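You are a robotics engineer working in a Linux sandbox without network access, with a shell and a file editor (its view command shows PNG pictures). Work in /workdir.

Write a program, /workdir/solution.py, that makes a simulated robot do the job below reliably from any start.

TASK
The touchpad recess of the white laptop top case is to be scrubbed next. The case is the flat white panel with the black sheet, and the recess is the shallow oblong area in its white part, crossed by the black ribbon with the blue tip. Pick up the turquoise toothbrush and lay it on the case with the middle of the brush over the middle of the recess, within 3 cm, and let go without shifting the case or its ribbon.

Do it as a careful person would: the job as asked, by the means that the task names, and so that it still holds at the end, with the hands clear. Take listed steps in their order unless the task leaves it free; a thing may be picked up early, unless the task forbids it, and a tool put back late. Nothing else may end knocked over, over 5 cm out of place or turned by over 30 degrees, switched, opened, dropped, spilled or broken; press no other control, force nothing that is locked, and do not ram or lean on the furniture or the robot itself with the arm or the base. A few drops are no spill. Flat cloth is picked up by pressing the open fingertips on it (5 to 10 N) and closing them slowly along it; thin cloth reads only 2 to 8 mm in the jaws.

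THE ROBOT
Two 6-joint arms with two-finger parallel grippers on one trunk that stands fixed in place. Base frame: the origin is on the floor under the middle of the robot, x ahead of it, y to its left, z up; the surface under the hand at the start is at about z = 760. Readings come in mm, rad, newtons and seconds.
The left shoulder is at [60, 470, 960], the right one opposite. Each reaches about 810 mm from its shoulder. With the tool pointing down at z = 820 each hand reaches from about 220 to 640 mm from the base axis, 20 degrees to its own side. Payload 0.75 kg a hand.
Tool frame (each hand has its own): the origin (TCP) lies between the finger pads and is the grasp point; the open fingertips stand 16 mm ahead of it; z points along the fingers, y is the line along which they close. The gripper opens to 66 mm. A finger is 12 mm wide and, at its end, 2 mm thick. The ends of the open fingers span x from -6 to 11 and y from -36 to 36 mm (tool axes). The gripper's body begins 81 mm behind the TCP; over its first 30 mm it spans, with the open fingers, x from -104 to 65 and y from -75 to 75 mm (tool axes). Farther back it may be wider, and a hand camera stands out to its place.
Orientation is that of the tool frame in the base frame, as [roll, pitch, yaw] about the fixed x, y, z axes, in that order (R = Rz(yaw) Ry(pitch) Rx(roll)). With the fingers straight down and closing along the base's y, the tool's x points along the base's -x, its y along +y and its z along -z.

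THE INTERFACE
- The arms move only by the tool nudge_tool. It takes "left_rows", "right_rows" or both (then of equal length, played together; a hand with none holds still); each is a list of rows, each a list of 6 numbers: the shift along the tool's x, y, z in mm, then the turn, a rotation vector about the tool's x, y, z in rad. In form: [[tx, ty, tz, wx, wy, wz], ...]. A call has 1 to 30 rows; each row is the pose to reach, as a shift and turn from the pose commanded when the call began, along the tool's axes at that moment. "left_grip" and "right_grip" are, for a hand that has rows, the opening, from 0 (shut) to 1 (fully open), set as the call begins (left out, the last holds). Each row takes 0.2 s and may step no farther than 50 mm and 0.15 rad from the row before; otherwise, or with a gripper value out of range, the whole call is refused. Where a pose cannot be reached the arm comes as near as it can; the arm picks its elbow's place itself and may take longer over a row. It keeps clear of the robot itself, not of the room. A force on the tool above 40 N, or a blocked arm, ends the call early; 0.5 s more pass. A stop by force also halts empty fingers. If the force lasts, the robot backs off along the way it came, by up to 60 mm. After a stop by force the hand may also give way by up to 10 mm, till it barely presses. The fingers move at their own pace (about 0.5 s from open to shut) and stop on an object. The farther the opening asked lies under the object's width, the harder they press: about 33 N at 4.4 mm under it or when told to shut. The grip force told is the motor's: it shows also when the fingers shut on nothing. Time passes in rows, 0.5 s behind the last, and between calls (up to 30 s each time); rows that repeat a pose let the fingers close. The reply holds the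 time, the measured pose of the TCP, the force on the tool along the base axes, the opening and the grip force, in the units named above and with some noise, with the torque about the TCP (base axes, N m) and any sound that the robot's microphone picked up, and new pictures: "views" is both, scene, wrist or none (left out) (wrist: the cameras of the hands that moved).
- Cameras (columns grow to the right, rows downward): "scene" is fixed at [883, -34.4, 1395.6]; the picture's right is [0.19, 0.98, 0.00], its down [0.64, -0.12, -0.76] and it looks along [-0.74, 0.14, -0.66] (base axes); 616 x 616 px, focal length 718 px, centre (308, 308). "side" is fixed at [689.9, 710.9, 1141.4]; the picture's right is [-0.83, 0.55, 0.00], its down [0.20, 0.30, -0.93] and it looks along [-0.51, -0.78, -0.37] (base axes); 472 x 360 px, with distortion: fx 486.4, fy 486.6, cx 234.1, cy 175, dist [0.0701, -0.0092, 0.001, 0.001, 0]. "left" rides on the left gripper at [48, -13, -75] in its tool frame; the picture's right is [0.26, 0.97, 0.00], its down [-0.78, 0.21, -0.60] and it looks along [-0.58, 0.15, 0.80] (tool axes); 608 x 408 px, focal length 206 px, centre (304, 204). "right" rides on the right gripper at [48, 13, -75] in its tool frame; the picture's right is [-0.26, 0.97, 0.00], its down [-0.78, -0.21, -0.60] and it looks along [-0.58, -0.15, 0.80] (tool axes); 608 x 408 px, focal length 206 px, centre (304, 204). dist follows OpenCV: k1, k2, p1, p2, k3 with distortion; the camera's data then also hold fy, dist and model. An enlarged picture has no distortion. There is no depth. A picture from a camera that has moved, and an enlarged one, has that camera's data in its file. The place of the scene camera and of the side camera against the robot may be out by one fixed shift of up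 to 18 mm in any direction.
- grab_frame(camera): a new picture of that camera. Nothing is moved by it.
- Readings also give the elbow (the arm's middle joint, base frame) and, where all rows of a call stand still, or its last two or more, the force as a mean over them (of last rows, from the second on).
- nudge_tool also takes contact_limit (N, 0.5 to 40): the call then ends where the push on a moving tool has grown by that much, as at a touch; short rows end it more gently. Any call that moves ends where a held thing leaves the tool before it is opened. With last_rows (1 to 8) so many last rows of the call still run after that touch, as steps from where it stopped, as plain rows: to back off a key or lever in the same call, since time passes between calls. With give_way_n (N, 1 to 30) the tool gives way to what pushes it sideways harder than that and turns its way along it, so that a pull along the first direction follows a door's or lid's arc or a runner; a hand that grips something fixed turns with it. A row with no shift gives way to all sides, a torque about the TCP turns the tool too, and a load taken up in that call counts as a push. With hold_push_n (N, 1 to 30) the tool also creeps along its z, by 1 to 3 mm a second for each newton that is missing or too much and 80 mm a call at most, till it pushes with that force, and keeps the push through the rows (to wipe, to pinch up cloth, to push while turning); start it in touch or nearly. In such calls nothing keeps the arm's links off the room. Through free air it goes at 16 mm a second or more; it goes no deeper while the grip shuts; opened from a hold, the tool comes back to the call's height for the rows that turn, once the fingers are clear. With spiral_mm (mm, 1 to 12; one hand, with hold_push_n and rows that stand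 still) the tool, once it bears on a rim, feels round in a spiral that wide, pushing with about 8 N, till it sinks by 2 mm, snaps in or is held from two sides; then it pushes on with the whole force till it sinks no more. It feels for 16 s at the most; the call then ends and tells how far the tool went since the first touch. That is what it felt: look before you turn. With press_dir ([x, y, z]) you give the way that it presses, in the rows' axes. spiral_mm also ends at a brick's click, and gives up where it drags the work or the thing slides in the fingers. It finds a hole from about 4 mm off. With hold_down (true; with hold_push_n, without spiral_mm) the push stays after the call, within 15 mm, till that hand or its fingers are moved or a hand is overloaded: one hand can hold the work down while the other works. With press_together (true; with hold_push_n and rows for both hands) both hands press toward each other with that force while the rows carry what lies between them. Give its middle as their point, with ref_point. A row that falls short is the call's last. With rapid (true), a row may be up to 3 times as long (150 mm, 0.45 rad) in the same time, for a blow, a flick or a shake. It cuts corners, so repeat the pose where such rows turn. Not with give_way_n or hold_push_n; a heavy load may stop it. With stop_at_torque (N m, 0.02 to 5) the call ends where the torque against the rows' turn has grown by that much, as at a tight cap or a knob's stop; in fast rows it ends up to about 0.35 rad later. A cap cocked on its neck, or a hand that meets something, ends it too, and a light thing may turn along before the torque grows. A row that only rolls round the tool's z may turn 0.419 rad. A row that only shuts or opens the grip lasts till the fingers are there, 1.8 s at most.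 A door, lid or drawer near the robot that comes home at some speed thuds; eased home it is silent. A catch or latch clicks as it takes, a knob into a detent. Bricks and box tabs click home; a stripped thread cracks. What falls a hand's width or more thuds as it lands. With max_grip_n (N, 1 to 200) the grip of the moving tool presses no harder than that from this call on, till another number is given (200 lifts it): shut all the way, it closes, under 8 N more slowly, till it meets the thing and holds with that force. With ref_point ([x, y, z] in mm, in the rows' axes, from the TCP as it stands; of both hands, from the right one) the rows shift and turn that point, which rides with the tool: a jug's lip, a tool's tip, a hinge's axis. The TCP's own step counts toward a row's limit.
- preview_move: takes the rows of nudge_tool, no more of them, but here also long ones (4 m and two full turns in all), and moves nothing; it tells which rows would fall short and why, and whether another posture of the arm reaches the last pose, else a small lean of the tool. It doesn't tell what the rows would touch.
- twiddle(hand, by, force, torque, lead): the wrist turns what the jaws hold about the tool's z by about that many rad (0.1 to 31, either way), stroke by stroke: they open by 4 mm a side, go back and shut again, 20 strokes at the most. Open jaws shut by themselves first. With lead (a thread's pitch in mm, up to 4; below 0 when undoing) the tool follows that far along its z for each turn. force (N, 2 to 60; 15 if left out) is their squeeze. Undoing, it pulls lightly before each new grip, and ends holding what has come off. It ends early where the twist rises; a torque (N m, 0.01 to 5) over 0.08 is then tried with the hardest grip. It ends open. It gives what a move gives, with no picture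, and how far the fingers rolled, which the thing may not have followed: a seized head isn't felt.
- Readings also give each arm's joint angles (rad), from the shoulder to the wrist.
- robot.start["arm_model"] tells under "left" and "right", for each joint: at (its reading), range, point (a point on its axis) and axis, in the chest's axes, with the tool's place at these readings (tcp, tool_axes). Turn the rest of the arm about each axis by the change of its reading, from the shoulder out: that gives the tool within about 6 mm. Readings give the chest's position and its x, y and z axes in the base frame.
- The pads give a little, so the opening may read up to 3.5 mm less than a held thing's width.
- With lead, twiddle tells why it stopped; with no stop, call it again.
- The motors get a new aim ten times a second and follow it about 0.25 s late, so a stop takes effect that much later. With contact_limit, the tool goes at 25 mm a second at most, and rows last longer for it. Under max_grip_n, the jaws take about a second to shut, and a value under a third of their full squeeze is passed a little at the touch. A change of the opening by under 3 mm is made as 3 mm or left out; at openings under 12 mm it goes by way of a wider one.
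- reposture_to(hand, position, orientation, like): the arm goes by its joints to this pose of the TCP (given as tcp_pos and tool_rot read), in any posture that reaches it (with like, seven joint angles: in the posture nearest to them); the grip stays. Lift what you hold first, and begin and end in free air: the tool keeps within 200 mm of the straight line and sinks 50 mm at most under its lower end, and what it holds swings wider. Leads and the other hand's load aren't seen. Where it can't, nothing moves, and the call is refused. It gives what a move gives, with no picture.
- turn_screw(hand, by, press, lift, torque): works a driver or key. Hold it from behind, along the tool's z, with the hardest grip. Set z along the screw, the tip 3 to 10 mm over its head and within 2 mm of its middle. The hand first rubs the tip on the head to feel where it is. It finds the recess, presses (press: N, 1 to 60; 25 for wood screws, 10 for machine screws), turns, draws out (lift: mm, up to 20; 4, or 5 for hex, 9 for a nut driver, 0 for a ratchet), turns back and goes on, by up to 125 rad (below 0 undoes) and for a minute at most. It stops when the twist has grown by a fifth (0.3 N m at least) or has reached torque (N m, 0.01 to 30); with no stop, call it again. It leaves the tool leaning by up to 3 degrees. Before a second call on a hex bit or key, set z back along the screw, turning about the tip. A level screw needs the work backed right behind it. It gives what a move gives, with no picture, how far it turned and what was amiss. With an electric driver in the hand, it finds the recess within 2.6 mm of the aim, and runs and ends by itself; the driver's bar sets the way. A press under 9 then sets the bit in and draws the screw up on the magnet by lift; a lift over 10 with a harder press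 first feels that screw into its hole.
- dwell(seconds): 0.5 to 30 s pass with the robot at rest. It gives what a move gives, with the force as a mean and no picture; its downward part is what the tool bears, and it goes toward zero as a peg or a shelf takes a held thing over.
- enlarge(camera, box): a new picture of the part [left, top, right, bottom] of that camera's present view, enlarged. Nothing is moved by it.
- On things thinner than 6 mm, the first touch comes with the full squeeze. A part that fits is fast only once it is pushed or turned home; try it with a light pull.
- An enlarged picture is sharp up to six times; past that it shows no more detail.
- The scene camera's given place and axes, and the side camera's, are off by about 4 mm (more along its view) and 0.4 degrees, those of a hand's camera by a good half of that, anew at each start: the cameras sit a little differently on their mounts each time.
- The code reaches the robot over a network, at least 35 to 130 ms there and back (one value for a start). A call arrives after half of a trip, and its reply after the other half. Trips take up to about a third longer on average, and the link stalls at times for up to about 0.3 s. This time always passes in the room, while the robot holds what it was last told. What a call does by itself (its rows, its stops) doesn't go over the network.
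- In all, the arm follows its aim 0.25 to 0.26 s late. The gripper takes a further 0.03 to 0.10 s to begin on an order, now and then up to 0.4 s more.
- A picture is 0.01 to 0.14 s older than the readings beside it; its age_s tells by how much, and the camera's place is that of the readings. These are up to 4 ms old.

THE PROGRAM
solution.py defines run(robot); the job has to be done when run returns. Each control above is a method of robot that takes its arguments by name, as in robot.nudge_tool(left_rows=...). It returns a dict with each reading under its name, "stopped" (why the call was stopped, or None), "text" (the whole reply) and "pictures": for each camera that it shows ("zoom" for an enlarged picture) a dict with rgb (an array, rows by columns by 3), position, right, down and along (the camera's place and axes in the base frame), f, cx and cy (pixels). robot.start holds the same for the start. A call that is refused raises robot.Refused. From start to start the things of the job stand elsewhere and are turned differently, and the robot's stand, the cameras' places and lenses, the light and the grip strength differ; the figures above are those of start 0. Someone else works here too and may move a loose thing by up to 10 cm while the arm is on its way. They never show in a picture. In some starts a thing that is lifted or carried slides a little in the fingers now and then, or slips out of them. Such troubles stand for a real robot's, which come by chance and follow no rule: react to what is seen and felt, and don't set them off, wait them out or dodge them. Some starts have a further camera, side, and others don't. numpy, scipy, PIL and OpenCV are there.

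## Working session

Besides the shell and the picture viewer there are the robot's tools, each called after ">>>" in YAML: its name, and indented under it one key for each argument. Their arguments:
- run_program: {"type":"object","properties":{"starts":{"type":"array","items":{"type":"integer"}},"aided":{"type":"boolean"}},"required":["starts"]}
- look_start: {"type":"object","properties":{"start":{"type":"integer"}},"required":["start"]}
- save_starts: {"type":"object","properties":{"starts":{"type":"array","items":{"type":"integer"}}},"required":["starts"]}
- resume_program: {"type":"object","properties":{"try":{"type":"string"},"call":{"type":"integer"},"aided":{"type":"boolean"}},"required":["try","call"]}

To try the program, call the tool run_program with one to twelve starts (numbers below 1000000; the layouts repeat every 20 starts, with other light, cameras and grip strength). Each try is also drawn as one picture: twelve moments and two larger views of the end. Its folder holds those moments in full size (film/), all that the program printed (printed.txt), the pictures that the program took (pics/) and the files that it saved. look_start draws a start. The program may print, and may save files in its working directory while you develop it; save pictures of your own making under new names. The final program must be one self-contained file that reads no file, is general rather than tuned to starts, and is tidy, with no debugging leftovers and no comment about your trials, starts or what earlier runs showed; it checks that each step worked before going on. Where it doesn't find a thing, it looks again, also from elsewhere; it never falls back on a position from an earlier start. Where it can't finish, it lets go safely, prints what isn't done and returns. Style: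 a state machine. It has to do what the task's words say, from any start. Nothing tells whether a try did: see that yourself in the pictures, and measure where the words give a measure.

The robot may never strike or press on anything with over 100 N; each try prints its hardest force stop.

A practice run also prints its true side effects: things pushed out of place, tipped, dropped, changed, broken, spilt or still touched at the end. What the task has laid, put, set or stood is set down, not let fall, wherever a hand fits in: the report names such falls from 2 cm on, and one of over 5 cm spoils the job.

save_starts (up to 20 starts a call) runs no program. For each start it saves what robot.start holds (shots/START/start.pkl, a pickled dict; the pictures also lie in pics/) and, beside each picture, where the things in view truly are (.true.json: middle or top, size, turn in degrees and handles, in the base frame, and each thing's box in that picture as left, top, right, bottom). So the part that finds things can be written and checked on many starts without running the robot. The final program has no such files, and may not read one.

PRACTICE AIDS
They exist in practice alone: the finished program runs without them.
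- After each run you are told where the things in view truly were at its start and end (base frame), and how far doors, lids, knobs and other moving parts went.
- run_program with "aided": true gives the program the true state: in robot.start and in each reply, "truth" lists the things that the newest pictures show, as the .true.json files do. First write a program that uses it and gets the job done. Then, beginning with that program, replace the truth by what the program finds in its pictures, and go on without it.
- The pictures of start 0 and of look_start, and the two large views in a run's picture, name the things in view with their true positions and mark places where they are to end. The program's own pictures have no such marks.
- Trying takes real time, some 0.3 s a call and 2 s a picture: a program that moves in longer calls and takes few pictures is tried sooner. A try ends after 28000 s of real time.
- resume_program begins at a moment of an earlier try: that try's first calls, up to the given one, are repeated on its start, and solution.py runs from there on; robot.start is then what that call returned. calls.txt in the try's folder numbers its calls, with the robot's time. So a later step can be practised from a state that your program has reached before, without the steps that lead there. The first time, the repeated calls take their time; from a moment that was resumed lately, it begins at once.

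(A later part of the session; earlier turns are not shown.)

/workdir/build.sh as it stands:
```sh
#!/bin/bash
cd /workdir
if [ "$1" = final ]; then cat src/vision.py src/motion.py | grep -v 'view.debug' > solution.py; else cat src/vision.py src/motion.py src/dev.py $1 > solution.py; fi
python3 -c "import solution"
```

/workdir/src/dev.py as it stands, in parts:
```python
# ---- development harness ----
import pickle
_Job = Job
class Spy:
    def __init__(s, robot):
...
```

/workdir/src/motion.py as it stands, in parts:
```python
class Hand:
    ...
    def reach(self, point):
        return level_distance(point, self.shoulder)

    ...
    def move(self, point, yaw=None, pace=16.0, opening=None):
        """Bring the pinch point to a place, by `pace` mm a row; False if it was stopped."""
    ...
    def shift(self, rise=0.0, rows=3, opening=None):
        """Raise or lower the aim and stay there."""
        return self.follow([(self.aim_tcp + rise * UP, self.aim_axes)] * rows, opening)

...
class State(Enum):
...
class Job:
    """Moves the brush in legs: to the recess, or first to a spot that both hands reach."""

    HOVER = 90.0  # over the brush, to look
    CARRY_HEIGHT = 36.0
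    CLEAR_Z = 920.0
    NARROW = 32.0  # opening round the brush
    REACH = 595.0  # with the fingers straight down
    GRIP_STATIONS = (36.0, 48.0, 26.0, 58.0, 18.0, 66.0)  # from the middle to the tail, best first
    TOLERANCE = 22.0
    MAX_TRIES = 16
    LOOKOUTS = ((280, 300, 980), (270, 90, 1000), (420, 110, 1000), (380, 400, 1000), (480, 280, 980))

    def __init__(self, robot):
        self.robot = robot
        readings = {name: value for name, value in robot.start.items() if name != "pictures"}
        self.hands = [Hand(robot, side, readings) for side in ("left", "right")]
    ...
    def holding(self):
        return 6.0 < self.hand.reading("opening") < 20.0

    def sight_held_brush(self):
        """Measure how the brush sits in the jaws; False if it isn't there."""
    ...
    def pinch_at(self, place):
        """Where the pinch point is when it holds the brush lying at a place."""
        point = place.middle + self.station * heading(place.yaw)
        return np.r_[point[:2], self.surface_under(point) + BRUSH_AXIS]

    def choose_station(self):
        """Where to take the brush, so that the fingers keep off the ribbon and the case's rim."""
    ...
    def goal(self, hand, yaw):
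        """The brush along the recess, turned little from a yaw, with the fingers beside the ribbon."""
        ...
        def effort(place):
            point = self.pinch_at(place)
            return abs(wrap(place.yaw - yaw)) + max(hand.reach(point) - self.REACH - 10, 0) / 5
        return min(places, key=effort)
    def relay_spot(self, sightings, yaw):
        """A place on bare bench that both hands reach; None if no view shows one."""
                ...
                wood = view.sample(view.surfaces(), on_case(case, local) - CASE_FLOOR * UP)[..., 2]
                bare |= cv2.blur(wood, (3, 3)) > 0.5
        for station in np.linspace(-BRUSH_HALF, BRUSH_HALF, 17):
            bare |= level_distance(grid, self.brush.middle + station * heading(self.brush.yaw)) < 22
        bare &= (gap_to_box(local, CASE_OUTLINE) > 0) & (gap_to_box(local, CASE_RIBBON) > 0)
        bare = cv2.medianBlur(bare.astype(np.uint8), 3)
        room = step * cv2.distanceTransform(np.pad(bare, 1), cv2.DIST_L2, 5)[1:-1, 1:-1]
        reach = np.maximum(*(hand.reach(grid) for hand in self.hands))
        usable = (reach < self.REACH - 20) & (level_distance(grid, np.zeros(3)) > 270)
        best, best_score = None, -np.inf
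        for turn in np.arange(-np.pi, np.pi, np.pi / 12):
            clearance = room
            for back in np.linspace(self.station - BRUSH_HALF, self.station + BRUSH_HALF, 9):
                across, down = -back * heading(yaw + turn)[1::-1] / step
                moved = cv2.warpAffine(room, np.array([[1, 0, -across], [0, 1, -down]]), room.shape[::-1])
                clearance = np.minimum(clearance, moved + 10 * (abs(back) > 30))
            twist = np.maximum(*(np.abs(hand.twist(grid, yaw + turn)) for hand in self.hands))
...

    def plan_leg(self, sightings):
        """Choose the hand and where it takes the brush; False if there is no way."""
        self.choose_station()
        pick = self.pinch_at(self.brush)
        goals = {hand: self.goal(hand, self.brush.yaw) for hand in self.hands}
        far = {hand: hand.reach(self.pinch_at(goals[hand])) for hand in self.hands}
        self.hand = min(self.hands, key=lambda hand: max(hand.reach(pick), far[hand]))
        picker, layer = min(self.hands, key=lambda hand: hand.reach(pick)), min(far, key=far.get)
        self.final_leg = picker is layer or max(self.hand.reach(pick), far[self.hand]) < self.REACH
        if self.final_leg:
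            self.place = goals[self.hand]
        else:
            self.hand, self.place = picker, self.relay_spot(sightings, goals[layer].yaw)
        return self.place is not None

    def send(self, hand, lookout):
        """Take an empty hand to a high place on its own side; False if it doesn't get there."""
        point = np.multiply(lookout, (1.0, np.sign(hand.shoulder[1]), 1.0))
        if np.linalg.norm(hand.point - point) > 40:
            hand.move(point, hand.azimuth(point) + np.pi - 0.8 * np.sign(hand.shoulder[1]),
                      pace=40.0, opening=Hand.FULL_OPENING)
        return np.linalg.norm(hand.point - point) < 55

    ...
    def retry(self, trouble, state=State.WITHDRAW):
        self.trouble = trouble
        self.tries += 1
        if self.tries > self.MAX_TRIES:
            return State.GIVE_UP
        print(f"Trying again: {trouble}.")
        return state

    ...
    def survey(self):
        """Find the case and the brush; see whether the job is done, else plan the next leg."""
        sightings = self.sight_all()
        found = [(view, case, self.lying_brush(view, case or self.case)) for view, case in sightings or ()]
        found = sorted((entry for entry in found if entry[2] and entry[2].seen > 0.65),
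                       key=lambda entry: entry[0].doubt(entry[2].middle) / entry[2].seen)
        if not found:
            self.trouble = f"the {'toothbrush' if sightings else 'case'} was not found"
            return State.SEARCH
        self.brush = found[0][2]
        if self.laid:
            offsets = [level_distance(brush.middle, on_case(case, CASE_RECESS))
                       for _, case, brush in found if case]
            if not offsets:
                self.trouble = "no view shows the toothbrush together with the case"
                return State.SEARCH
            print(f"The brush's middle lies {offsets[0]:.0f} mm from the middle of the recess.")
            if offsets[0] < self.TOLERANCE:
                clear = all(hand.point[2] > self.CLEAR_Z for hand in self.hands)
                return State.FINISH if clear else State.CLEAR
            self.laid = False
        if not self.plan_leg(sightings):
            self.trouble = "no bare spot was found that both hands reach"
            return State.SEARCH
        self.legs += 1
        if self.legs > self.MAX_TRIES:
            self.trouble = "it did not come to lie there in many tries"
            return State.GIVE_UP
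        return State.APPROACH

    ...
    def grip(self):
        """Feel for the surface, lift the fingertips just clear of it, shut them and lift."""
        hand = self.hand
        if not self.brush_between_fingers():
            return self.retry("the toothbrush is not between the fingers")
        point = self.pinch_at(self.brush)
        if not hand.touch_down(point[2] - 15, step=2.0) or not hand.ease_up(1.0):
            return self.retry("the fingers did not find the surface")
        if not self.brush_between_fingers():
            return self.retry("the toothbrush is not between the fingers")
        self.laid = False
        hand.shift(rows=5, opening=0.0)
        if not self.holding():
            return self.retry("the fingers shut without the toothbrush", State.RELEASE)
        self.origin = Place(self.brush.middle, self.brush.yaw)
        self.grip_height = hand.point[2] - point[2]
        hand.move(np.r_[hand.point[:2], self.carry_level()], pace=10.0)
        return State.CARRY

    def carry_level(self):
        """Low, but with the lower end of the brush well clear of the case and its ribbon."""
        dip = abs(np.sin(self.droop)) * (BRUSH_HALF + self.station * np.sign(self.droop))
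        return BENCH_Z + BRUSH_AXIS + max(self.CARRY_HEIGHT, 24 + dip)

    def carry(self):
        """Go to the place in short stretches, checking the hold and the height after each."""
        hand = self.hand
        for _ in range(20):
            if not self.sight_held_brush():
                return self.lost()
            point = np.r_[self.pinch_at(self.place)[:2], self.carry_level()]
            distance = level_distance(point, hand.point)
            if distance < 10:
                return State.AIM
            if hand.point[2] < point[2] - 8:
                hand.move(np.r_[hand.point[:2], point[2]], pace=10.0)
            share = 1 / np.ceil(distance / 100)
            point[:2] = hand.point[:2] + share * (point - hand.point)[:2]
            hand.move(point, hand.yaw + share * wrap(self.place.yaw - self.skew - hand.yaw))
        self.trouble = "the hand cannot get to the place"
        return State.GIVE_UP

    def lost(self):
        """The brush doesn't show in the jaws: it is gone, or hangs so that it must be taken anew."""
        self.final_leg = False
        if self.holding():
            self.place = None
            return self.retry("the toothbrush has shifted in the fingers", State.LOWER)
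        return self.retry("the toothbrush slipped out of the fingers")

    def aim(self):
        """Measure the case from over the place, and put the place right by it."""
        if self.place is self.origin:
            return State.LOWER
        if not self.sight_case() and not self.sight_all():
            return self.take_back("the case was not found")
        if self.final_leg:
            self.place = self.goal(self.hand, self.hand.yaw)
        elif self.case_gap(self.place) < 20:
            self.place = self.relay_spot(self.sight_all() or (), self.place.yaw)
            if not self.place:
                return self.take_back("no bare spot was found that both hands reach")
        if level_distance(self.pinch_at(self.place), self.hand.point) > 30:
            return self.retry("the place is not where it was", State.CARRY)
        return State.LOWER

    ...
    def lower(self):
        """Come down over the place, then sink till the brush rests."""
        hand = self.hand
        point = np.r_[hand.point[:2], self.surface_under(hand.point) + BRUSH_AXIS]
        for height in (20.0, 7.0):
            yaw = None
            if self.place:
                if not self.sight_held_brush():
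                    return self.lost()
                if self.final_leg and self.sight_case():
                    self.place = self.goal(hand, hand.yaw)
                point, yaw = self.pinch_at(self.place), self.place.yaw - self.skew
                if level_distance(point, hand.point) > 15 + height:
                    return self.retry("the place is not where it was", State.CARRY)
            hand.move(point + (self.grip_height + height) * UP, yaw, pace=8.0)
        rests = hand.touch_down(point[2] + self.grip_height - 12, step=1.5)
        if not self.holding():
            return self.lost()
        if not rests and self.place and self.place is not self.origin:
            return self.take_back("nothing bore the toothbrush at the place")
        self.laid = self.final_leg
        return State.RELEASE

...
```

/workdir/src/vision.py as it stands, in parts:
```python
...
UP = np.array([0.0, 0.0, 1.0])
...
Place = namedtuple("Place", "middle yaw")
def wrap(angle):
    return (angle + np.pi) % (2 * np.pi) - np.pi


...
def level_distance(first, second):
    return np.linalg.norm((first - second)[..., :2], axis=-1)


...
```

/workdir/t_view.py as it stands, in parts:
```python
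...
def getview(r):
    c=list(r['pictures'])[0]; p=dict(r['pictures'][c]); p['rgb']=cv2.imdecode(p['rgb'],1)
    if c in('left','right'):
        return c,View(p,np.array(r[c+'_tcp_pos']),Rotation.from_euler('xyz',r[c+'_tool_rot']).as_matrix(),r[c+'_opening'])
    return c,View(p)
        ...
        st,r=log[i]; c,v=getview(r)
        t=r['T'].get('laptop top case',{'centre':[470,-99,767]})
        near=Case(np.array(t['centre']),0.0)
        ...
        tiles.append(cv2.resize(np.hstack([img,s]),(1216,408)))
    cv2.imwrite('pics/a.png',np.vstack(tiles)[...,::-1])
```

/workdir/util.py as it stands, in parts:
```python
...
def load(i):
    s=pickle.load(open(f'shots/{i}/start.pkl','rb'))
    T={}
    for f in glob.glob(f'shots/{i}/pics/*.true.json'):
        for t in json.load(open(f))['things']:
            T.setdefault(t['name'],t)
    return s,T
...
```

```bash
cd /workdir && python3 - <<'EOF'
p='src/motion.py'; s=open(p).read()
def rep(a,b):
    global s
    assert s.count(a)==1,(s.count(a),a)
    s=s.replace(a,b)
def between(a,b,new):
    global s
    i=s.index(a); j=s.index(b,i)
    s=s[:i]+new+s[j:]
rep('''    REACH = 595.0  # with the fingers straight down
''','''    EASY_REACH = 570.0  # with the fingers straight down
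    FULL_REACH = 645.0  # with the fingers leaning
    MAX_DROOP = 0.28
''')
rep("max(hand.reach(point) - self.REACH - 10, 0) / 5","max(hand.reach(point) - self.EASY_REACH - 35, 0) / 5")
rep("usable = (reach < self.REACH - 20) &","usable = (reach < self.FULL_REACH - 20) &")
between('    def plan_leg(','    def send(','''    def plan_leg(self, sightings):
        """Choose the hand and where it takes the brush; False if there is no way."""
        self.choose_station()
        goals = {hand: self.goal(hand, self.brush.yaw) for hand in self.hands}
        to_brush = {hand: hand.reach(self.pinch_at(self.brush)) for hand in self.hands}
        to_goal = {hand: hand.reach(self.pinch_at(goals[hand])) for hand in self.hands}
        picker, layer = min(to_brush, key=to_brush.get), min(to_goal, key=to_goal.get)
        if to_goal[picker] < self.EASY_REACH:
            layer = picker
        spot = None
        if layer is not picker and to_brush[layer] > self.EASY_REACH:
            spot = self.relay_spot(sightings, goals[layer].yaw)
        self.final_leg = not spot or layer.reach(self.pinch_at(spot)) > to_brush[layer] - 25
        self.hand, self.place = (layer, goals[layer]) if self.final_leg else (picker, spot)
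        return max(to_brush[self.hand], to_goal[layer]) < self.FULL_REACH

''')
rep('''            self.trouble = "no bare spot was found that both hands reach"
            return State.SEARCH''','''            self.trouble = "no way was found to bring it there within the arms' reach"
            return State.SEARCH''')
between('    def carry(self):','    def aim(self):','''    def carry(self):
        """Go to the place in short stretches, checking the hold and the height after each."""
        hand = self.hand
        for _ in range(20):
            if not self.sight_held_brush():
                return self.lost()
            point = np.r_[self.pinch_at(self.place)[:2], self.carry_level()]
            distance = level_distance(point, hand.point)
            if distance < 10:
                return State.AIM
            if abs(self.droop) > self.MAX_DROOP:
                return self.lost()
            if hand.point[2] < point[2] - 8:
                moved = hand.move(np.r_[hand.point[:2], point[2] - 3], pace=10.0)
            else:
                share = 1 / np.ceil(distance / 100)
                point[:2] = hand.point[:2] + share * (point - hand.point)[:2]
                moved = hand.move(point, hand.yaw + share * wrap(self.place.yaw - self.skew - hand.yaw))
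            if not moved and self.holding():
                return self.retry("the hand was stopped while carrying", State.CARRY)
        self.trouble = "the hand cannot get to the place"
        return State.GIVE_UP

    def lost(self):
        """The brush is gone from the jaws, or hangs so that it must be set down and taken anew."""
        self.place, self.final_leg = None, False
        self.hand.shift()
        if self.holding():
            return self.retry("the toothbrush has shifted in the fingers", State.LOWER)
        return self.retry("the toothbrush slipped out of the fingers")

''')
rep('''            hand.move(point + (self.grip_height + height) * UP, yaw, pace=8.0)
''','''            hand.move(point + (self.grip_height + height) * UP, yaw, pace=8.0)
            if not self.holding():
                return self.lost()
''')
rep('''        if not self.holding():
            return self.retry("the fingers shut without the toothbrush", State.RELEASE)
        self.origin = Place(self.brush.middle, self.brush.yaw)
        self.grip_height = hand.point[2] - point[2]
''','''        if not self.holding():
            return self.retry("the fingers shut without the toothbrush", State.RELEASE)
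        self.origin = Place(self.brush.middle, self.brush.yaw)
        self.grip_height = hand.point[2] - point[2]
''')
open(p,'w').write(s)

p='src/dev.py'; s=open(p).read()
s=s.replace("import pickle\n","import pickle\nnp.set_printoptions(suppress=True)\n")
s=s.replace("""{b['yaw']:.0f} {b['tilt']}\"""","""{b['yaw']:.0f} {b['tilt']}\"
                cs = spy.T.get('laptop top case')
                if name in ('SURVEY',) and rb and cs: line += f" K{[int(v) for v in cs['centre'][:2]]} R{[int(v) for v in rb['own_corners'][0]]}\"""")
open(p,'w').write(s)
EOF
cat > src/inject.py <<'EOF'

class _Job(Job):
    """drops the brush once on the final leg"""
    dropped = False
    def carry(self):
        if self.final_leg and not self.dropped and self.sight_held_brush():
            self.dropped = True
            hand = self.hand
            rng = np.random.default_rng(int(abs(self.robot.start['left_tcp_pos'][0]) * 10))
            share = rng.uniform(0.3, 1.05)
            point = np.r_[self.pinch_at(self.place)[:2], self.carry_level()]
            point[:2] = hand.point[:2] + share * (point - hand.point)[:2]
            hand.move(point, hand.yaw + rng.uniform(-0.3, 0.3))
            hand.shift(opening=22.0); hand.shift(opening=0.0)
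            print('INJECT', round(share, 2))
        return super().carry()
EOF
./build.sh src/inject.py
```

```text
(no output)
```

>>> run_program:
  starts: [13,14,16,17,18,19]
  aided: true

```text
start 13: the program ran to its end; ended at 156 s after 150 calls; force stops 0; side effects: none; picture: runs/008_start13/film.png
truly, at the start (base frame, mm): old toothbrush middle [288.0, 94.0, 768.0], turned -90.0 degrees; touchpad recess top [398.0, -121.0, 767.0], turned -90.0 degrees; keyboard ribbon middle [381.0, -116.0, 769.0], its own corners [[330.0, -104.0, 766.0], [330.0, -128.0, 766.0], [433.0, -128.0, 768.0], [433.0, -104.0, 768.0]], 100% lying open; laptop top case middle [446.0, -99.0, 767.0], turned -90.0 degrees; laptop fan middle [549.0, -348.0, 772.0], turned to -0.0 degrees (shut 0.0, open 360.0); touchpad bracket middle [598.0, 102.0, 762.0], turned -94.0 degrees; hard drive middle [604.0, -382.0, 778.0], turned -78.0 degrees; opened laptop middle [567.0, -443.0, 769.0], turned -100.0 degrees; red precision screwdriver middle [691.0, -171.0, 769.0], turned 86.0 degrees; screw tray middle [663.0, 310.0, 776.0], turned -109.0 degrees; orange precision screwdriver middle [709.0, -226.0, 768.0], turned 99.0 degrees; laptop lid middle [689.0, -465.0, 866.0], turned to 108.5 degrees (shut 0.0, open 130.0); card reader middle [707.0, -368.0, 767.0], turned -100.0 degrees; woven work mat middle [723.0, -50.0, 761.0], turned -92.0 degrees; memory module middle [790.0, 270.0, 868.0], turned -93.0 degrees; pink pry tool middle [769.0, 245.0, 774.0], turned -90.0 degrees
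truly, at the end (base frame, mm): old toothbrush middle [404.0, -113.0, 774.0], turned -90.0 degrees; touchpad recess top [398.0, -121.0, 767.0], turned -90.0 degrees; keyboard ribbon middle [381.0, -116.0, 768.0], its own corners [[330.0, -104.0, 769.0], [330.0, -128.0, 769.0], [433.0, -128.0, 768.0], [433.0, -104.0, 768.0]], 100% lying open; laptop top case middle [445.0, -99.0, 767.0], turned -90.0 degrees; laptop fan middle [549.0, -348.0, 772.0], turned to -0.0 degrees (shut 0.0, open 360.0); opened laptop middle [567.0, -443.0, 769.0], turned -100.0 degrees; hard drive middle [604.0, -382.0, 778.0], turned -78.0 degrees; touchpad bracket middle [598.0, 102.0, 762.0], turned -94.0 degrees
truly, parts that move: laptop fan turns from 0 (shut) to 360 (open) degrees: -0 at the start, -0 to -0 on the way, -0 at the end; laptop lid turns from 0 (shut) to 130 (open) degrees: 108.5 at the start, 108.5 to 108.5 on the way, 108.5 at the end; top tower drawer slides from 0 (shut) to 95 (open) mm: 0 at the start, 0 to 0 on the way, 0 at the end
INJECT 0.82
Trying again: the toothbrush slipped out of the fingers.
The brush's middle lies 11 mm from the middle of the recess.
The brush's middle lies 9 mm from the middle of the recess.
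Done: the toothbrush lies over the touchpad recess, and the hands are clear.

start 14: the program ran to its end; ended at 387 s after 402 calls; force stops 0; side effects: none; picture: runs/008_start14/film.png
truly, at the start (base frame, mm): old toothbrush middle [308.0, 159.0, 768.0], turned -90.0 degrees; touchpad recess top [398.0, -171.0, 767.0], turned -90.0 degrees; keyboard ribbon middle [381.0, -166.0, 769.0], its own corners [[330.0, -154.0, 766.0], [330.0, -178.0, 766.0], [433.0, -178.0, 768.0], [433.0, -154.0, 768.0]], 100% lying open; laptop top case middle [446.0, -149.0, 767.0], turned -90.0 degrees; touchpad bracket middle [598.0, 52.0, 762.0], turned -94.0 degrees; hard drive middle [604.0, -432.0, 778.0], turned -78.0 degrees; red precision screwdriver middle [691.0, -221.0, 769.0], turned 86.0 degrees; opened laptop middle [567.0, -493.0, 769.0], turned -100.0 degrees; woven work mat middle [723.0, -100.0, 761.0], turned -92.0 degrees; orange precision screwdriver middle [709.0, -276.0, 768.0], turned 99.0 degrees
truly, at the end (base frame, mm): old toothbrush middle [334.0, -104.0, 768.0], turned -91.0 degrees; touchpad recess top [398.0, -171.0, 767.0], turned -90.0 degrees; keyboard ribbon middle [382.0, -166.0, 769.0], its own corners [[332.0, -153.0, 761.0], [332.0, -177.0, 760.0], [433.0, -178.0, 768.0], [433.0, -154.0, 768.0]], 100% lying open; laptop top case middle [446.0, -149.0, 767.0], turned -90.0 degrees; laptop fan middle [549.0, -398.0, 772.0], turned to -0.0 degrees (shut 0.0, open 360.0); opened laptop middle [567.0, -493.0, 769.0], turned -100.0 degrees; hard drive middle [604.0, -432.0, 778.0], turned -78.0 degrees
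truly, parts that move: laptop fan turns from 0 (shut) to 360 (open) degrees: -0 at the start, -0 to -0 on the way, -0 at the end
INJECT 0.57
Trying again: the toothbrush slipped out of the fingers.
Trying again: the toothbrush has shifted in the fingers.
Trying again: the toothbrush has shifted in the fingers.
Trying again: the toothbrush has shifted in the fingers.
Trying again: the toothbrush has shifted in the fingers.
Trying again: the toothbrush has shifted in the fingers.
Trying again: the toothbrush has shifted in the fingers.
Trying again: the toothbrush is not where it was.
Trying again: the toothbrush is not where it was.
Trying again: the toothbrush is not where it was.
Trying again: the toothbrush is not where it was.
Trying again: the toothbrush is not where it was.
Trying again: the toothbrush is not where it was.
Trying again: the toothbrush is not where it was.
Trying again: the toothbrush is not where it was.
Not done: the toothbrush is not known to lie over the recess; it did not come to lie there in many tries.

start 16: the program ran to its end; ended at 329 s after 349 calls; force stops 0; side effects: none; picture: runs/008_start16/film.png
truly, at the start (base frame, mm): old toothbrush middle [289.0, 158.0, 768.0], turned -90.0 degrees; touchpad recess top [398.0, -121.0, 767.0], turned -90.0 degrees; keyboard ribbon middle [381.0, -116.0, 769.0], its own corners [[330.0, -104.0, 766.0], [330.0, -128.0, 766.0], [433.0, -128.0, 768.0], [433.0, -104.0, 768.0]], 100% lying open; laptop top case middle [446.0, -99.0, 767.0], turned -90.0 degrees; touchpad bracket middle [598.0, 102.0, 762.0], turned -94.0 degrees; screw tray middle [663.0, 310.0, 776.0], turned -109.0 degrees; buzzer disc middle [704.0, 266.0, 765.0], turned -91.0 degrees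; coin cell middle [691.0, 373.0, 766.0], turned -90.0 degrees; memory module middle [790.0, 270.0, 868.0], turned -93.0 degrees; pink pry tool middle [769.0, 245.0, 774.0], turned -90.0 degrees; fourth tower drawer middle [815.0, 263.0, 920.0], slid to 0.0 (shut 0.0, open 95.0); memory module middle [815.0, 270.0, 915.0], turned -85.0 degrees; antistatic wrap middle [822.0, 231.0, 993.0], its own corners [[770.0, 320.0, 1005.0], [733.0, 187.0, 961.0], [872.0, 169.0, 933.0], [908.0, 293.0, 995.0]], 70% lying open; drawer tower middle [815.0, 262.0, 881.0], turned -90.0 degrees; third tower drawer middle [815.0, 263.0, 873.0], slid to 0.0 (shut 0.0, open 95.0); desoldering pump middle [814.0, 189.0, 840.0], turned -167.0 degrees
truly, at the end (base frame, mm): old toothbrush middle [330.0, -89.0, 767.0], turned -94.0 degrees; touchpad recess top [388.0, -131.0, 767.0], turned -95.0 degrees; keyboard ribbon middle [373.0, -124.0, 768.0], its own corners [[325.0, -108.0, 760.0], [323.0, -132.0, 760.0], [422.0, -141.0, 768.0], [424.0, -117.0, 768.0]], 100% lying open; laptop top case middle [437.0, -113.0, 767.0], turned -95.0 degrees; laptop fan middle [549.0, -348.0, 772.0], turned to -0.0 degrees (shut 0.0, open 360.0); opened laptop middle [567.0, -443.0, 769.0], turned -100.0 degrees; hard drive middle [604.0, -382.0, 778.0], turned -78.0 degrees
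truly, parts that move: fourth tower drawer slides from 0 (shut) to 95 (open) mm: 0 at the start, 0 to 0 on the way, 0 at the end; third tower drawer slides from 0 (shut) to 95 (open) mm: 0 at the start, 0 to 0 on the way, 0 at the end; laptop fan turns from 0 (shut) to 360 (open) degrees: -0 at the start, -0 to -0 on the way, -0 at the end
Trying again: the toothbrush is not where it was.
Trying again: the toothbrush has shifted in the fingers.
The right hand was stopped: stopped in row 6 (right hand): the held thing left the tool; the commanded pose is now the measured one
Trying again: the toothbrush slipped out of the fingers.
INJECT 0.65
Trying again: the toothbrush slipped out of the fingers.
Trying again: the toothbrush has shifted in the fingers.
Trying again: the toothbrush has shifted in the fingers.
Trying again: the toothbrush has shifted in the fingers.
Trying again: the toothbrush is not where it was.
Trying again: the toothbrush is not where it was.
Trying again: the toothbrush is not where it was.
Trying again: the toothbrush is not where it was.
Trying again: the toothbrush is not where it was.
Trying again: the toothbrush is not where it was.
Trying again: the toothbrush is not where it was.
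Trying again: the toothbrush is not where it was.
Not done: the toothbrush is not known to lie over the recess; it did not come to lie there in many tries.

start 17: the program ran to its end; ended at 157 s after 145 calls; force stops 0; side effects: none; picture: runs/008_start17/film.png
truly, at the start (base frame, mm): old toothbrush middle [329.0, 158.0, 768.0], turned -90.0 degrees; touchpad recess top [448.0, -171.0, 767.0], turned -90.0 degrees; keyboard ribbon middle [431.0, -166.0, 769.0], its own corners [[380.0, -154.0, 766.0], [380.0, -178.0, 766.0], [483.0, -178.0, 768.0], [483.0, -154.0, 768.0]], 100% lying open; laptop top case middle [496.0, -149.0, 767.0], turned -90.0 degrees; touchpad bracket middle [648.0, 52.0, 762.0], turned -94.0 degrees; screw tray middle [713.0, 260.0, 776.0], turned -109.0 degrees
truly, at the end (base frame, mm): old toothbrush middle [454.0, -172.0, 774.0], turned -90.0 degrees; touchpad recess top [449.0, -171.0, 767.0], turned -90.0 degrees; keyboard ribbon middle [432.0, -165.0, 768.0], its own corners [[381.0, -153.0, 768.0], [381.0, -177.0, 768.0], [483.0, -177.0, 768.0], [483.0, -153.0, 768.0]], 100% lying open; laptop top case middle [496.0, -148.0, 767.0], turned -90.0 degrees; laptop fan middle [599.0, -398.0, 772.0], turned to -0.0 degrees (shut 0.0, open 360.0); opened laptop middle [617.0, -493.0, 769.0], turned -100.0 degrees
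truly, parts that move: laptop fan turns from 0 (shut) to 360 (open) degrees: -0 at the start, -0 to -0 on the way, -0 at the end
INJECT 0.77
Trying again: the toothbrush slipped out of the fingers.
The brush's middle lies 5 mm from the middle of the recess.
The brush's middle lies 5 mm from the middle of the recess.
Done: the toothbrush lies over the touchpad recess, and the hands are clear.

start 18: the program ran to its end; ended at 153 s after 155 calls; force stops 0; side effects: none; picture: runs/008_start18/film.png
truly, at the start (base frame, mm): old toothbrush middle [452.0, 175.0, 768.0], turned -90.0 degrees; touchpad recess top [398.0, -121.0, 767.0], turned -90.0 degrees; keyboard ribbon middle [381.0, -116.0, 769.0], its own corners [[330.0, -104.0, 766.0], [330.0, -128.0, 766.0], [433.0, -128.0, 768.0], [433.0, -104.0, 768.0]], 100% lying open; laptop top case middle [446.0, -99.0, 767.0], turned -90.0 degrees; touchpad bracket middle [598.0, 102.0, 762.0], turned -94.0 degrees; red precision screwdriver middle [691.0, -171.0, 769.0], turned 86.0 degrees; screw tray middle [663.0, 310.0, 776.0], turned -109.0 degrees; woven work mat middle [723.0, -50.0, 761.0], turned -92.0 degrees; hard drive middle [604.0, -382.0, 778.0], turned -78.0 degrees; orange precision screwdriver middle [709.0, -226.0, 768.0], turned 99.0 degrees; coin cell middle [691.0, 373.0, 766.0], turned -90.0 degrees; opened laptop middle [567.0, -443.0, 769.0], turned -100.0 degrees; memory module middle [790.0, 270.0, 868.0], turned -93.0 degrees; top tower drawer middle [815.0, 265.0, 967.0], slid to 0.0 (shut 0.0, open 95.0); antistatic wrap middle [822.0, 232.0, 993.0], its own corners [[770.0, 321.0, 1005.0], [733.0, 187.0, 961.0], [872.0, 169.0, 933.0], [908.0, 294.0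, 995.0]], 70% lying open; fourth tower drawer middle [815.0, 263.0, 920.0], slid to 0.0 (shut 0.0, open 95.0)
truly, at the end (base frame, mm): old toothbrush middle [402.0, -117.0, 774.0], turned -88.0 degrees; touchpad recess top [398.0, -121.0, 767.0], turned -90.0 degrees; keyboard ribbon middle [382.0, -116.0, 768.0], its own corners [[330.0, -104.0, 767.0], [330.0, -128.0, 768.0], [433.0, -128.0, 768.0], [433.0, -104.0, 768.0]], 100% lying open; laptop top case middle [446.0, -98.0, 767.0], turned -90.0 degrees; laptop fan middle [549.0, -348.0, 772.0], turned to -0.0 degrees (shut 0.0, open 360.0); opened laptop middle [567.0, -443.0, 769.0], turned -100.0 degrees; hard drive middle [604.0, -382.0, 778.0], turned -78.0 degrees; screw tray middle [663.0, 310.0, 776.0], turned -109.0 degrees; touchpad bracket middle [598.0, 102.0, 762.0], turned -94.0 degrees
truly, parts that move: top tower drawer slides from 0 (shut) to 95 (open) mm: 0 at the start, 0 to 0 on the way, 0 at the end; fourth tower drawer slides from 0 (shut) to 95 (open) mm: 0 at the start, 0 to 0 on the way, 0 at the end; third tower drawer slides from 0 (shut) to 95 (open) mm: 0 at the start, 0 to 0 on the way, 0 at the end; second tower drawer slides from 0 (shut) to 95 (open) mm: 56 at the start, 56 to 56 on the way, 56 at the end; bottom tower drawer slides from 0 (shut) to 95 (open) mm: 0 at the start, 0 to 0 on the way, 0 at the end; laptop fan turns from 0 (shut) to 360 (open) degrees: -0 at the start, -0 to -0 on the way, -0 at the end
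INJECT 0.34
Trying again: the toothbrush slipped out of the fingers.
The brush's middle lies 6 mm from the middle of the recess.
The brush's middle lies 6 mm from the middle of the recess.
Done: the toothbrush lies over the touchpad recess, and the hands are clear.

start 19: the program ran to its end; ended at 151 s after 145 calls; force stops 0; side effects: none; picture: runs/008_start19/film.png
truly, at the start (base frame, mm): old toothbrush middle [473.0, 205.0, 768.0], turned -90.0 degrees; touchpad recess top [448.0, -171.0, 767.0], turned -90.0 degrees; keyboard ribbon middle [431.0, -166.0, 769.0], its own corners [[380.0, -154.0, 766.0], [380.0, -178.0, 766.0], [483.0, -178.0, 768.0], [483.0, -154.0, 768.0]], 100% lying open; laptop top case middle [496.0, -149.0, 767.0], turned -90.0 degrees; touchpad bracket middle [648.0, 52.0, 762.0], turned -94.0 degrees; screw tray middle [713.0, 260.0, 776.0], turned -109.0 degrees
truly, at the end (base frame, mm): old toothbrush middle [450.0, -174.0, 774.0], turned -88.0 degrees; touchpad recess top [446.0, -172.0, 767.0], turned -90.0 degrees; keyboard ribbon middle [430.0, -166.0, 768.0], its own corners [[379.0, -155.0, 768.0], [379.0, -179.0, 768.0], [481.0, -178.0, 768.0], [481.0, -154.0, 768.0]], 100% lying open; laptop top case middle [494.0, -149.0, 767.0], turned -90.0 degrees; laptop fan middle [599.0, -398.0, 772.0], turned to -0.0 degrees (shut 0.0, open 360.0); opened laptop middle [617.0, -493.0, 769.0], turned -100.0 degrees; hard drive middle [654.0, -432.0, 778.0], turned -78.0 degrees
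truly, parts that move: laptop fan turns from 0 (shut) to 360 (open) degrees: -0 at the start, -0 to -0 on the way, -0 at the end; third tower drawer slides from 0 (shut) to 95 (open) mm: 0 at the start, 0 to 0 on the way, 0 at the end; fourth tower drawer slides from 0 (shut) to 95 (open) mm: 0 at the start, 0 to 0 on the way, 0 at the end; second tower drawer slides from 0 (shut) to 95 (open) mm: 56 at the start, 56 to 56 on the way, 56 at the end; bottom tower drawer slides from 0 (shut) to 95 (open) mm: 0 at the start, 0 to 0 on the way, 0 at the end
INJECT 0.92
Trying again: the toothbrush slipped out of the fingers.
The brush's middle lies 3 mm from the middle of the recess.
The brush's middle lies 4 mm from the middle of the recess.
Done: the toothbrush lies over the touchpad recess, and the hands are clear.
```

```bash
cd /workdir && for s in 14 16; do echo == $s; awk '/APPROACH>ALIGN r/{f=1} f' runs/008_start$s/trace.txt | grep -v '^  ' | grep -v -E '^(RELEASE|WITHDRAW)' | cut -c1-160 | head -38; done
```

```text
== 14
APPROACH>ALIGN r t62 pt[288  -5 852] tilt[-1 -2] C[ 404 -168  767]2 m0.81 |true [278, -39, 768] -91 0
ALIGN>GRIP r t67 pt[280  -5 772] tilt[-1 -2] B[282 -41]91 m0.98 |true [278, -39, 768] -91 0
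GRIP>CARRY r t81 pt[276  -5 798] tilt[-1 -2] s36 dr0 sk0 gh0.4 o14.6 |true [275, -40, 802] -90 2
CARRY>WITHDRAW r t88 pt[348 -76 808] tilt[-1 -2] s37 dr-0 sk1 gh0.4 o0.0 |true [320, -117, 767] -86 90
SURVEY>APPROACH r t90 pt[348 -77 850] tilt[-1 -2] B[ 326 -112]92 m0.96 C[ 404 -170  768]-0 m0.86 P[ 404 -170]90 |true [320, -117, 767] -86 90 K[446, -149] R[331
APPROACH>ALIGN r t93 pt[328 -73 860] tilt[-2 -1] C[ 404 -168  767]2 m0.93 |true [320, -117, 767] -86 90
ALIGN>GRIP r t98 pt[314 -84 769] tilt[-2 -1] B[ 320 -119]97 m0.94 |true [320, -117, 767] -86 90
GRIP>CARRY r t113 pt[315 -83 800] tilt[-2 -1] s36 dr0 sk1 gh1.8 o7.0 |true [320, -116, 801] -87 92
CARRY>LOWER r t114 pt[316 -83 800] tilt[-2 -1] s36 dr0 sk1 gh1.8 o7.0 |true [320, -115, 802] -87 92
LOWER>RELEASE r t127 pt[316 -83 766] tilt[-2 -1] s36 dr0 sk1 gh1.8 o7.0 |true [321, -116, 767] -87 90
SURVEY>APPROACH r t132 pt[316 -84 854] tilt[-2 -1] B[ 327 -111]91 m0.96 C[ 405 -170  768]-0 m0.84 P[ 405 -170]90 |true [321, -116, 767] -87 90 K[446, -149] R[33
APPROACH>ALIGN r t135 pt[323 -75 851] tilt[-2 -2] C[ 403 -168  768]2 m0.89 |true [321, -116, 767] -87 90
ALIGN>GRIP r t140 pt[317 -83 772] tilt[-2 -2] B[ 321 -118]96 m0.94 |true [321, -116, 767] -87 90
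GRIP>CARRY r t157 pt[319 -80 799] tilt[-2 -2] s36 dr0 sk1 gh1.6 o7.0 |true [323, -115, 802] -88 90
CARRY>LOWER r t158 pt[319 -80 800] tilt[-2 -2] s36 dr0 sk1 gh1.6 o7.0 |true [323, -115, 802] -88 90
LOWER>RELEASE r t170 pt[319 -79 766] tilt[-2 -2] s36 dr0 sk1 gh1.6 o7.0 |true [324, -114, 767] -88 89
SURVEY>APPROACH r t175 pt[319 -79 854] tilt[-2 -2] B[ 329 -110]89 m0.96 C[ 404 -170  768]-0 m0.86 P[ 404 -170]90 |true [322, -115, 767] -89 90 K[446, -149] R[33
APPROACH>ALIGN r t178 pt[328 -76 851] tilt[-2 -1] C[ 403 -168  768]2 m0.88 |true [322, -115, 767] -89 90
ALIGN>GRIP r t182 pt[321 -81 772] tilt[-2 -1] B[ 323 -117]94 m0.94 |true [322, -115, 767] -89 90
GRIP>CARRY r t199 pt[321 -79 799] tilt[-2 -1] s36 dr0 sk1 gh2.4 o7.0 |true [323, -113, 801] -90 91
CARRY>LOWER r t201 pt[321 -79 799] tilt[-2 -1] s36 dr0 sk1 gh2.4 o7.0 |true [324, -112, 802] -90 91
LOWER>RELEASE r t214 pt[320 -79 766] tilt[-2 -1] s36 dr0 sk1 gh2.4 o7.0 |true [324, -113, 767] -90 89
SURVEY>APPROACH r t219 pt[319 -81 854] tilt[-2 -1] B[ 330 -108]89 m0.96 C[ 405 -170  768]-0 m0.85 P[ 405 -170]90 |true [324, -113, 767] -90 90 K[446, -149] R[33
APPROACH>ALIGN r t222 pt[331 -77 851] tilt[-2 -1] C[ 403 -168  768]2 m0.93 |true [324, -113, 767] -90 90
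ALIGN>GRIP r t226 pt[322 -79 772] tilt[-2 -1] B[ 324 -116]93 m0.94 |true [324, -113, 767] -90 90
GRIP>CARRY r t243 pt[324 -79 800] tilt[-2 -1] s36 dr0 sk1 gh1.7 o7.0 |true [326, -112, 802] -90 91
CARRY>LOWER r t245 pt[324 -78 803] tilt[-2 -1] s36 dr0 sk1 gh1.7 o7.0 |true [326, -110, 804] -90 92
LOWER>RELEASE r t256 pt[324 -78 767] tilt[-2 -1] s36 dr0 sk1 gh1.7 o7.0 |true [327, -110, 767] -90 90
SURVEY>APPROACH r t261 pt[325 -77 856] tilt[-2 -1] B[ 333 -105]89 m0.96 C[ 404 -170  768]-0 m0.87 P[ 404 -170]90 |true [327, -110, 767] -90 90 K[446, -149] R[33
APPROACH>ALIGN r t264 pt[333 -71 853] tilt[-2 -1] C[ 403 -168  768]2 m0.96 |true [327, -110, 767] -90 90
ALIGN>GRIP r t269 pt[325 -77 771] tilt[-2 -1] B[ 327 -113]93 m0.94 |true [327, -110, 767] -90 90
GRIP>CARRY r t285 pt[329 -74 800] tilt[-2 -1] s36 dr0 sk1 gh1.2 o7.0 |true [332, -107, 803] -90 92
CARRY>LOWER r t287 pt[329 -73 801] tilt[-2 -1] s36 dr0 sk1 gh1.2 o7.0 |true [332, -107, 803] -90 92
LOWER>RELEASE r t297 pt[329 -74 766] tilt[-2 -1] s36 dr0 sk1 gh1.2 o7.0 |true [332, -108, 767] -90 90
SURVEY>APPROACH r t302 pt[330 -72 854] tilt[-2 -1] B[ 339 -102]88 m0.97 C[ 404 -170  768]-0 m0.88 P[ 404 -162]90 |true [331, -108, 768] -90 85 K[446, -149] R[33
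APPROACH>ALIGN r t305 pt[340 -80 860] tilt[-2 -1] C[ 406 -169  767]2 m0.96 |true [331, -108, 768] -90 85
ALIGN>GRIP r t310 pt[331 -40 774] tilt[-2 -1] B[ 334 -109]93 m0.95 |true [331, -108, 768] -90 85
GRIP>CARRY r t323 pt[331 -38 798] tilt[-2 -1] s66 dr0 sk1 gh0.8 o7.0 |true [333, -105, 801] -91 91
== 16
APPROACH>ALIGN r t108 pt[263   0 852] tilt[1 2] C[ 394 -124  766]-1 m0.80 |true [272, -35, 768] -90 0
ALIGN>GRIP r t113 pt[276   0 772] tilt[1 2] B[274 -35]88 m0.98 |true [272, -35, 768] -90 0
GRIP>CARRY r t131 pt[276  -1 801] tilt[1 2] s36 dr0 sk-0 gh2.6 o0.0 |true [276, -28, 768] -91 0
CARRY>WITHDRAW r t132 pt[276  -1 801] tilt[1 2] s36 dr0 sk-0 gh2.6 o0.0 |true [276, -28, 768] -91 0
SURVEY>APPROACH r t134 pt[276   2 857] tilt[1 2] B[267 -23]89 m1.00 C[ 393 -119  767]0 m0.99 P[ 393 -119]90 |true [276, -28, 768] -91 0 K[446, -99] R[330, -104,
APPROACH>ALIGN r t136 pt[267   4 844] tilt[2 2] C[ 396 -127  767]-0 m0.80 |true [276, -28, 768] -91 0
ALIGN>GRIP r t141 pt[281   7 773] tilt[2 2] B[278 -29]87 m0.98 |true [276, -28, 768] -91 0
GRIP>CARRY r t158 pt[280   5 802] tilt[2 2] s36 dr0 sk-0 gh3.2 o14.6 |true [278, -29, 803] -92 2
CARRY>WITHDRAW r t165 pt[353 -50 806] tilt[2 2] s34 dr-0 sk-1 gh3.2 o0.0 |true [330, -80, 767] -92 90
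SURVEY>APPROACH r t166 pt[353 -52 851] tilt[2 2] B[320 -79]89 m0.97 C[ 393 -119  767]0 m0.97 P[ 393 -119]90 |true [330, -80, 767] -92 90 K[446, -99] R[332, -104
APPROACH>ALIGN r t169 pt[323 -42 860] tilt[1 2] C[ 396 -123  767]-2 m0.83 |true [330, -80, 767] -92 90
ALIGN>GRIP r t174 pt[338 -16 774] tilt[1 2] B[335 -83]87 m0.96 |true [330, -80, 767] -92 90
GRIP>CARRY r t181 pt[338 -14 801] tilt[1 2] s66 dr0 sk-1 gh9.6 o7.0 |true [332, -80, 796] -92 89
CARRY>LOWER r t183 pt[339 -13 803] tilt[1 2] s66 dr0 sk-1 gh9.6 o7.0 |true [332, -80, 797] -92 89
LOWER>RELEASE r t193 pt[338 -15 775] tilt[1 2] s66 dr0 sk-1 gh9.6 o7.0 |true [331, -82, 767] -92 90
SURVEY>APPROACH r t198 pt[338 -14 856] tilt[1 2] B[321 -79]89 m0.96 C[ 393 -118  767]-0 m0.96 P[ 393 -118]90 |true [331, -82, 767] -92 90 K[446, -98] R[332, -10
APPROACH>ALIGN r t201 pt[323 -41 861] tilt[1 2] C[ 396 -122  767]-2 m0.82 |true [331, -82, 767] -92 90
ALIGN>GRIP r t206 pt[342 -14 777] tilt[1 2] B[335 -84]87 m0.95 |true [331, -82, 767] -92 90
GRIP>CARRY r t225 pt[340 -18 798] tilt[1 2] s66 dr0 sk-1 gh6.3 o9.4 |true [333, -84, 796] -92 83
CARRY>LOWER r t226 pt[340 -18 799] tilt[1 2] s66 dr0 sk-1 gh6.3 o9.4 |true [333, -84, 797] -92 83
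LOWER>RELEASE r t236 pt[339 -21 771] tilt[1 2] s66 dr0 sk-1 gh6.3 o9.1 |true [331, -87, 769] -92 87
SURVEY>APPROACH r t241 pt[336 -21 855] tilt[1 2] B[318 -86]88 m0.96 C[ 381 -128  768]-2 m0.96 P[ 381 -128]88 |true [329, -88, 767] -93 90 K[434, -108] R[322, -1
APPROACH>ALIGN r t244 pt[322 -19 860] tilt[1 3] C[ 385 -130  766]-3 m0.88 |true [329, -88, 767] -93 90
ALIGN>GRIP r t249 pt[339 -24 773] tilt[1 3] B[333 -91]86 m0.95 |true [329, -88, 767] -93 90
GRIP>CARRY r t267 pt[339 -26 801] tilt[1 3] s66 dr0 sk-1 gh9.0 o7.2 |true [331, -89, 799] -93 89
CARRY>LOWER r t268 pt[340 -25 802] tilt[1 3] s66 dr0 sk-1 gh9.0 o7.2 |true [332, -88, 800] -93 89
LOWER>RELEASE r t281 pt[339 -27 774] tilt[1 3] s66 dr0 sk-1 gh9.0 o7.0 |true [331, -89, 769] -93 90
SURVEY>APPROACH r t286 pt[339 -26 855] tilt[1 3] B[320 -88]87 m0.97 C[ 383 -129  767]-5 m0.98 P[ 383 -129]85 |true [330, -89, 767] -94 90 K[437, -113] R[325, -1
APPROACH>ALIGN r t289 pt[326 -21 859] tilt[1 3] C[ 386 -132  767]-7 m0.81 |true [330, -89, 767] -94 90
ALIGN>WITHDRAW r t289 pt[326 -21 859] tilt[1 3] B[335 -93]85 m0.96 |true [330, -89, 767] -94 90
SURVEY>APPROACH r t291 pt[326 -20 858] tilt[1 3] B[320 -87]87 m0.97 C[ 383 -129  767]-5 m0.98 P[ 383 -129]85 |true [330, -89, 767] -94 90 K[437, -113] R[325, -1
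APPROACH>ALIGN r t294 pt[322 -22 851] tilt[1 2] C[ 386 -132  766]-7 m0.82 |true [330, -89, 767] -94 90
ALIGN>WITHDRAW r t294 pt[322 -22 851] tilt[1 2] B[335 -93]85 m0.96 |true [330, -89, 767] -94 90
SURVEY>APPROACH r t295 pt[322 -24 854] tilt[1 2] B[320 -87]87 m0.97 C[ 383 -129  767]-5 m0.97 P[ 383 -129]85 |true [330, -89, 767] -94 90 K[437, -113] R[325, -1
APPROACH>ALIGN r t298 pt[323 -21 859] tilt[1 3] C[ 386 -132  767]-7 m0.80 |true [330, -89, 767] -94 90
ALIGN>WITHDRAW r t298 pt[323 -21 859] tilt[1 3] B[335 -92]85 m0.97 |true [330, -89, 767] -94 90
SURVEY>APPROACH r t299 pt[323 -19 859] tilt[1 3] B[320 -87]87 m0.97 C[ 383 -129  767]-5 m0.98 P[ 383 -129]85 |true [330, -89, 767] -94 90 K[437, -113] R[325, -1
APPROACH>ALIGN r t302 pt[322 -21 854] tilt[1 2] C[ 386 -132  766]-7 m0.82 |true [330, -89, 767] -94 90
```

View /workdir/runs/008_start14/film.png

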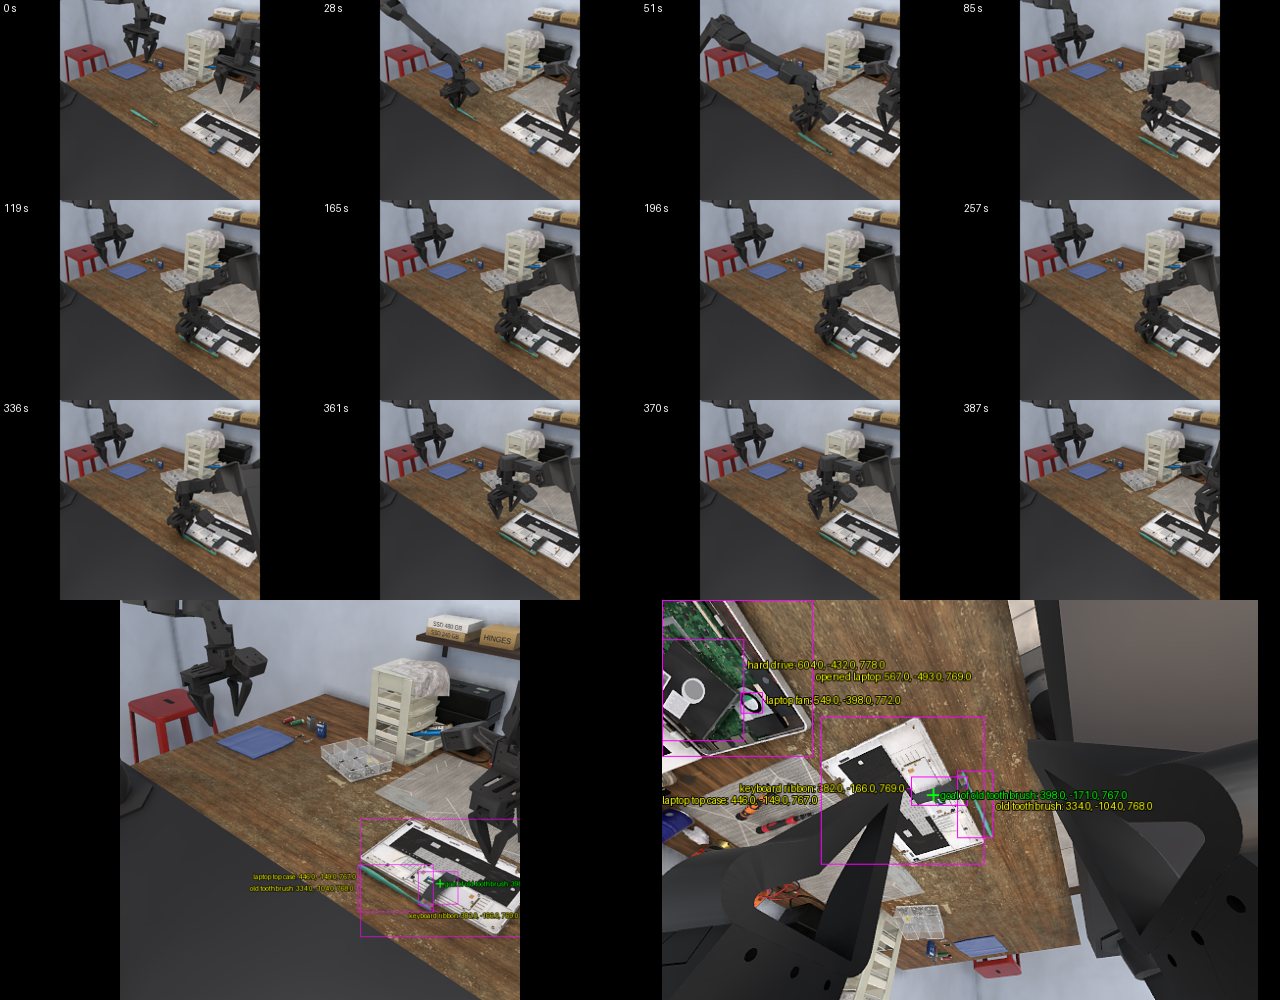

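```bash
cd /workdir && cat > t_pics.py <<'EOF'
import sys,pickle,cv2,numpy as np
from t_view import *
tiles=[]
for spec in sys.argv[1:]:
    d,ids=spec.split(':'); log=pickle.load(open(f'runs/{d}/log.pkl','rb'))
    if ids=='?':
        print(d,' '.join(f"{i}:{st[:3]}{list(r['pictures'])[0][:2]}" for i,(st,r) in enumerate(log[:70]))); continue
    for i in map(int,ids.split(',')):
        st,r=log[i]; c,v=getview(r); img=cv2.resize(v.rgb.astype(np.uint8),(608,408))
        b=r['T']['old toothbrush']
        cv2.putText(img,f"{d} {i} {st} {b['centre']} t{b['tilt']}",(4,14),0,0.45,(255,255,0),1); tiles.append(img)
if tiles:
    if len(tiles)%2: tiles.append(tiles[0]*0)
    cv2.imwrite('pics/a.png',np.vstack([np.hstack(tiles[i:i+2]) for i in range(0,len(tiles),2)])[...,::-1])
EOF
python3 t_pics.py 008_start14:? 008_start16:?
```

```text
008_start14 0:SURsc 1:SURsi 2:SURle 3:SURri 4:APPle 5:ALIle 6:ALIle 7:GRIle 8:GRIle 9:CARle 10:CARle 11:CARle 12:LOWle 13:SURsc 14:SURsi 15:SURle 16:SURri 17:APPri 18:ALIri 19:ALIri 20:GRIri 21:GRIri 22:CARri 23:CARri 24:SURsc 25:SURsi 26:SURle 27:SURri 28:APPri 29:ALIri 30:ALIri 31:GRIri 32:GRIri 33:CARri 34:SURsc 35:SURsi 36:SURle 37:SURri 38:APPri 39:ALIri 40:ALIri 41:GRIri 42:GRIri 43:CARri 44:SURsc 45:SURsi 46:SURle 47:SURri 48:APPri 49:ALIri 50:ALIri 51:GRIri 52:GRIri 53:CARri 54:SURsc 55:SURsi 56:SURle 57:SURri 58:APPri 59:ALIri 60:ALIri 61:GRIri 62:GRIri 63:CARri 64:SURsc 65:SURsi 66:SURle 67:SURri 68:APPri 69:ALIri
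008_start16 0:SURsc 1:SURsi 2:SURle 3:SURri 4:APPle 5:ALIle 6:SURsc 7:SURsi 8:SURle 9:SURri 10:APPle 11:ALIle 12:ALIle 13:GRIle 14:GRIle 15:CARle 16:SURsc 17:SURsi 18:SURle 19:SURri 20:APPle 21:ALIle 22:ALIle 23:GRIle 24:GRIle 25:CARle 26:CARle 27:LOWle 28:SURsc 29:SURsi 30:SURle 31:SURri 32:APPri 33:ALIri 34:ALIri 35:GRIri 36:GRIri 37:CARri 38:SURsc 39:SURsi 40:SURle 41:SURri 42:APPri 43:ALIri 44:ALIri 45:GRIri 46:GRIri 47:CARri 48:CARri 49:SURsc 50:SURsi 51:SURle 52:SURri 53:APPri 54:ALIri 55:ALIri 56:GRIri 57:GRIri 58:CARri 59:SURsc 60:SURsi 61:SURle 62:SURri 63:APPri 64:ALIri 65:ALIri 66:GRIri 67:GRIri 68:CARri 69:SURsc
```

```bash
cd /workdir && python3 t_pics.py 008_start14:28,32,33 008_start16:53,57,58
```

```text
(no output)
```

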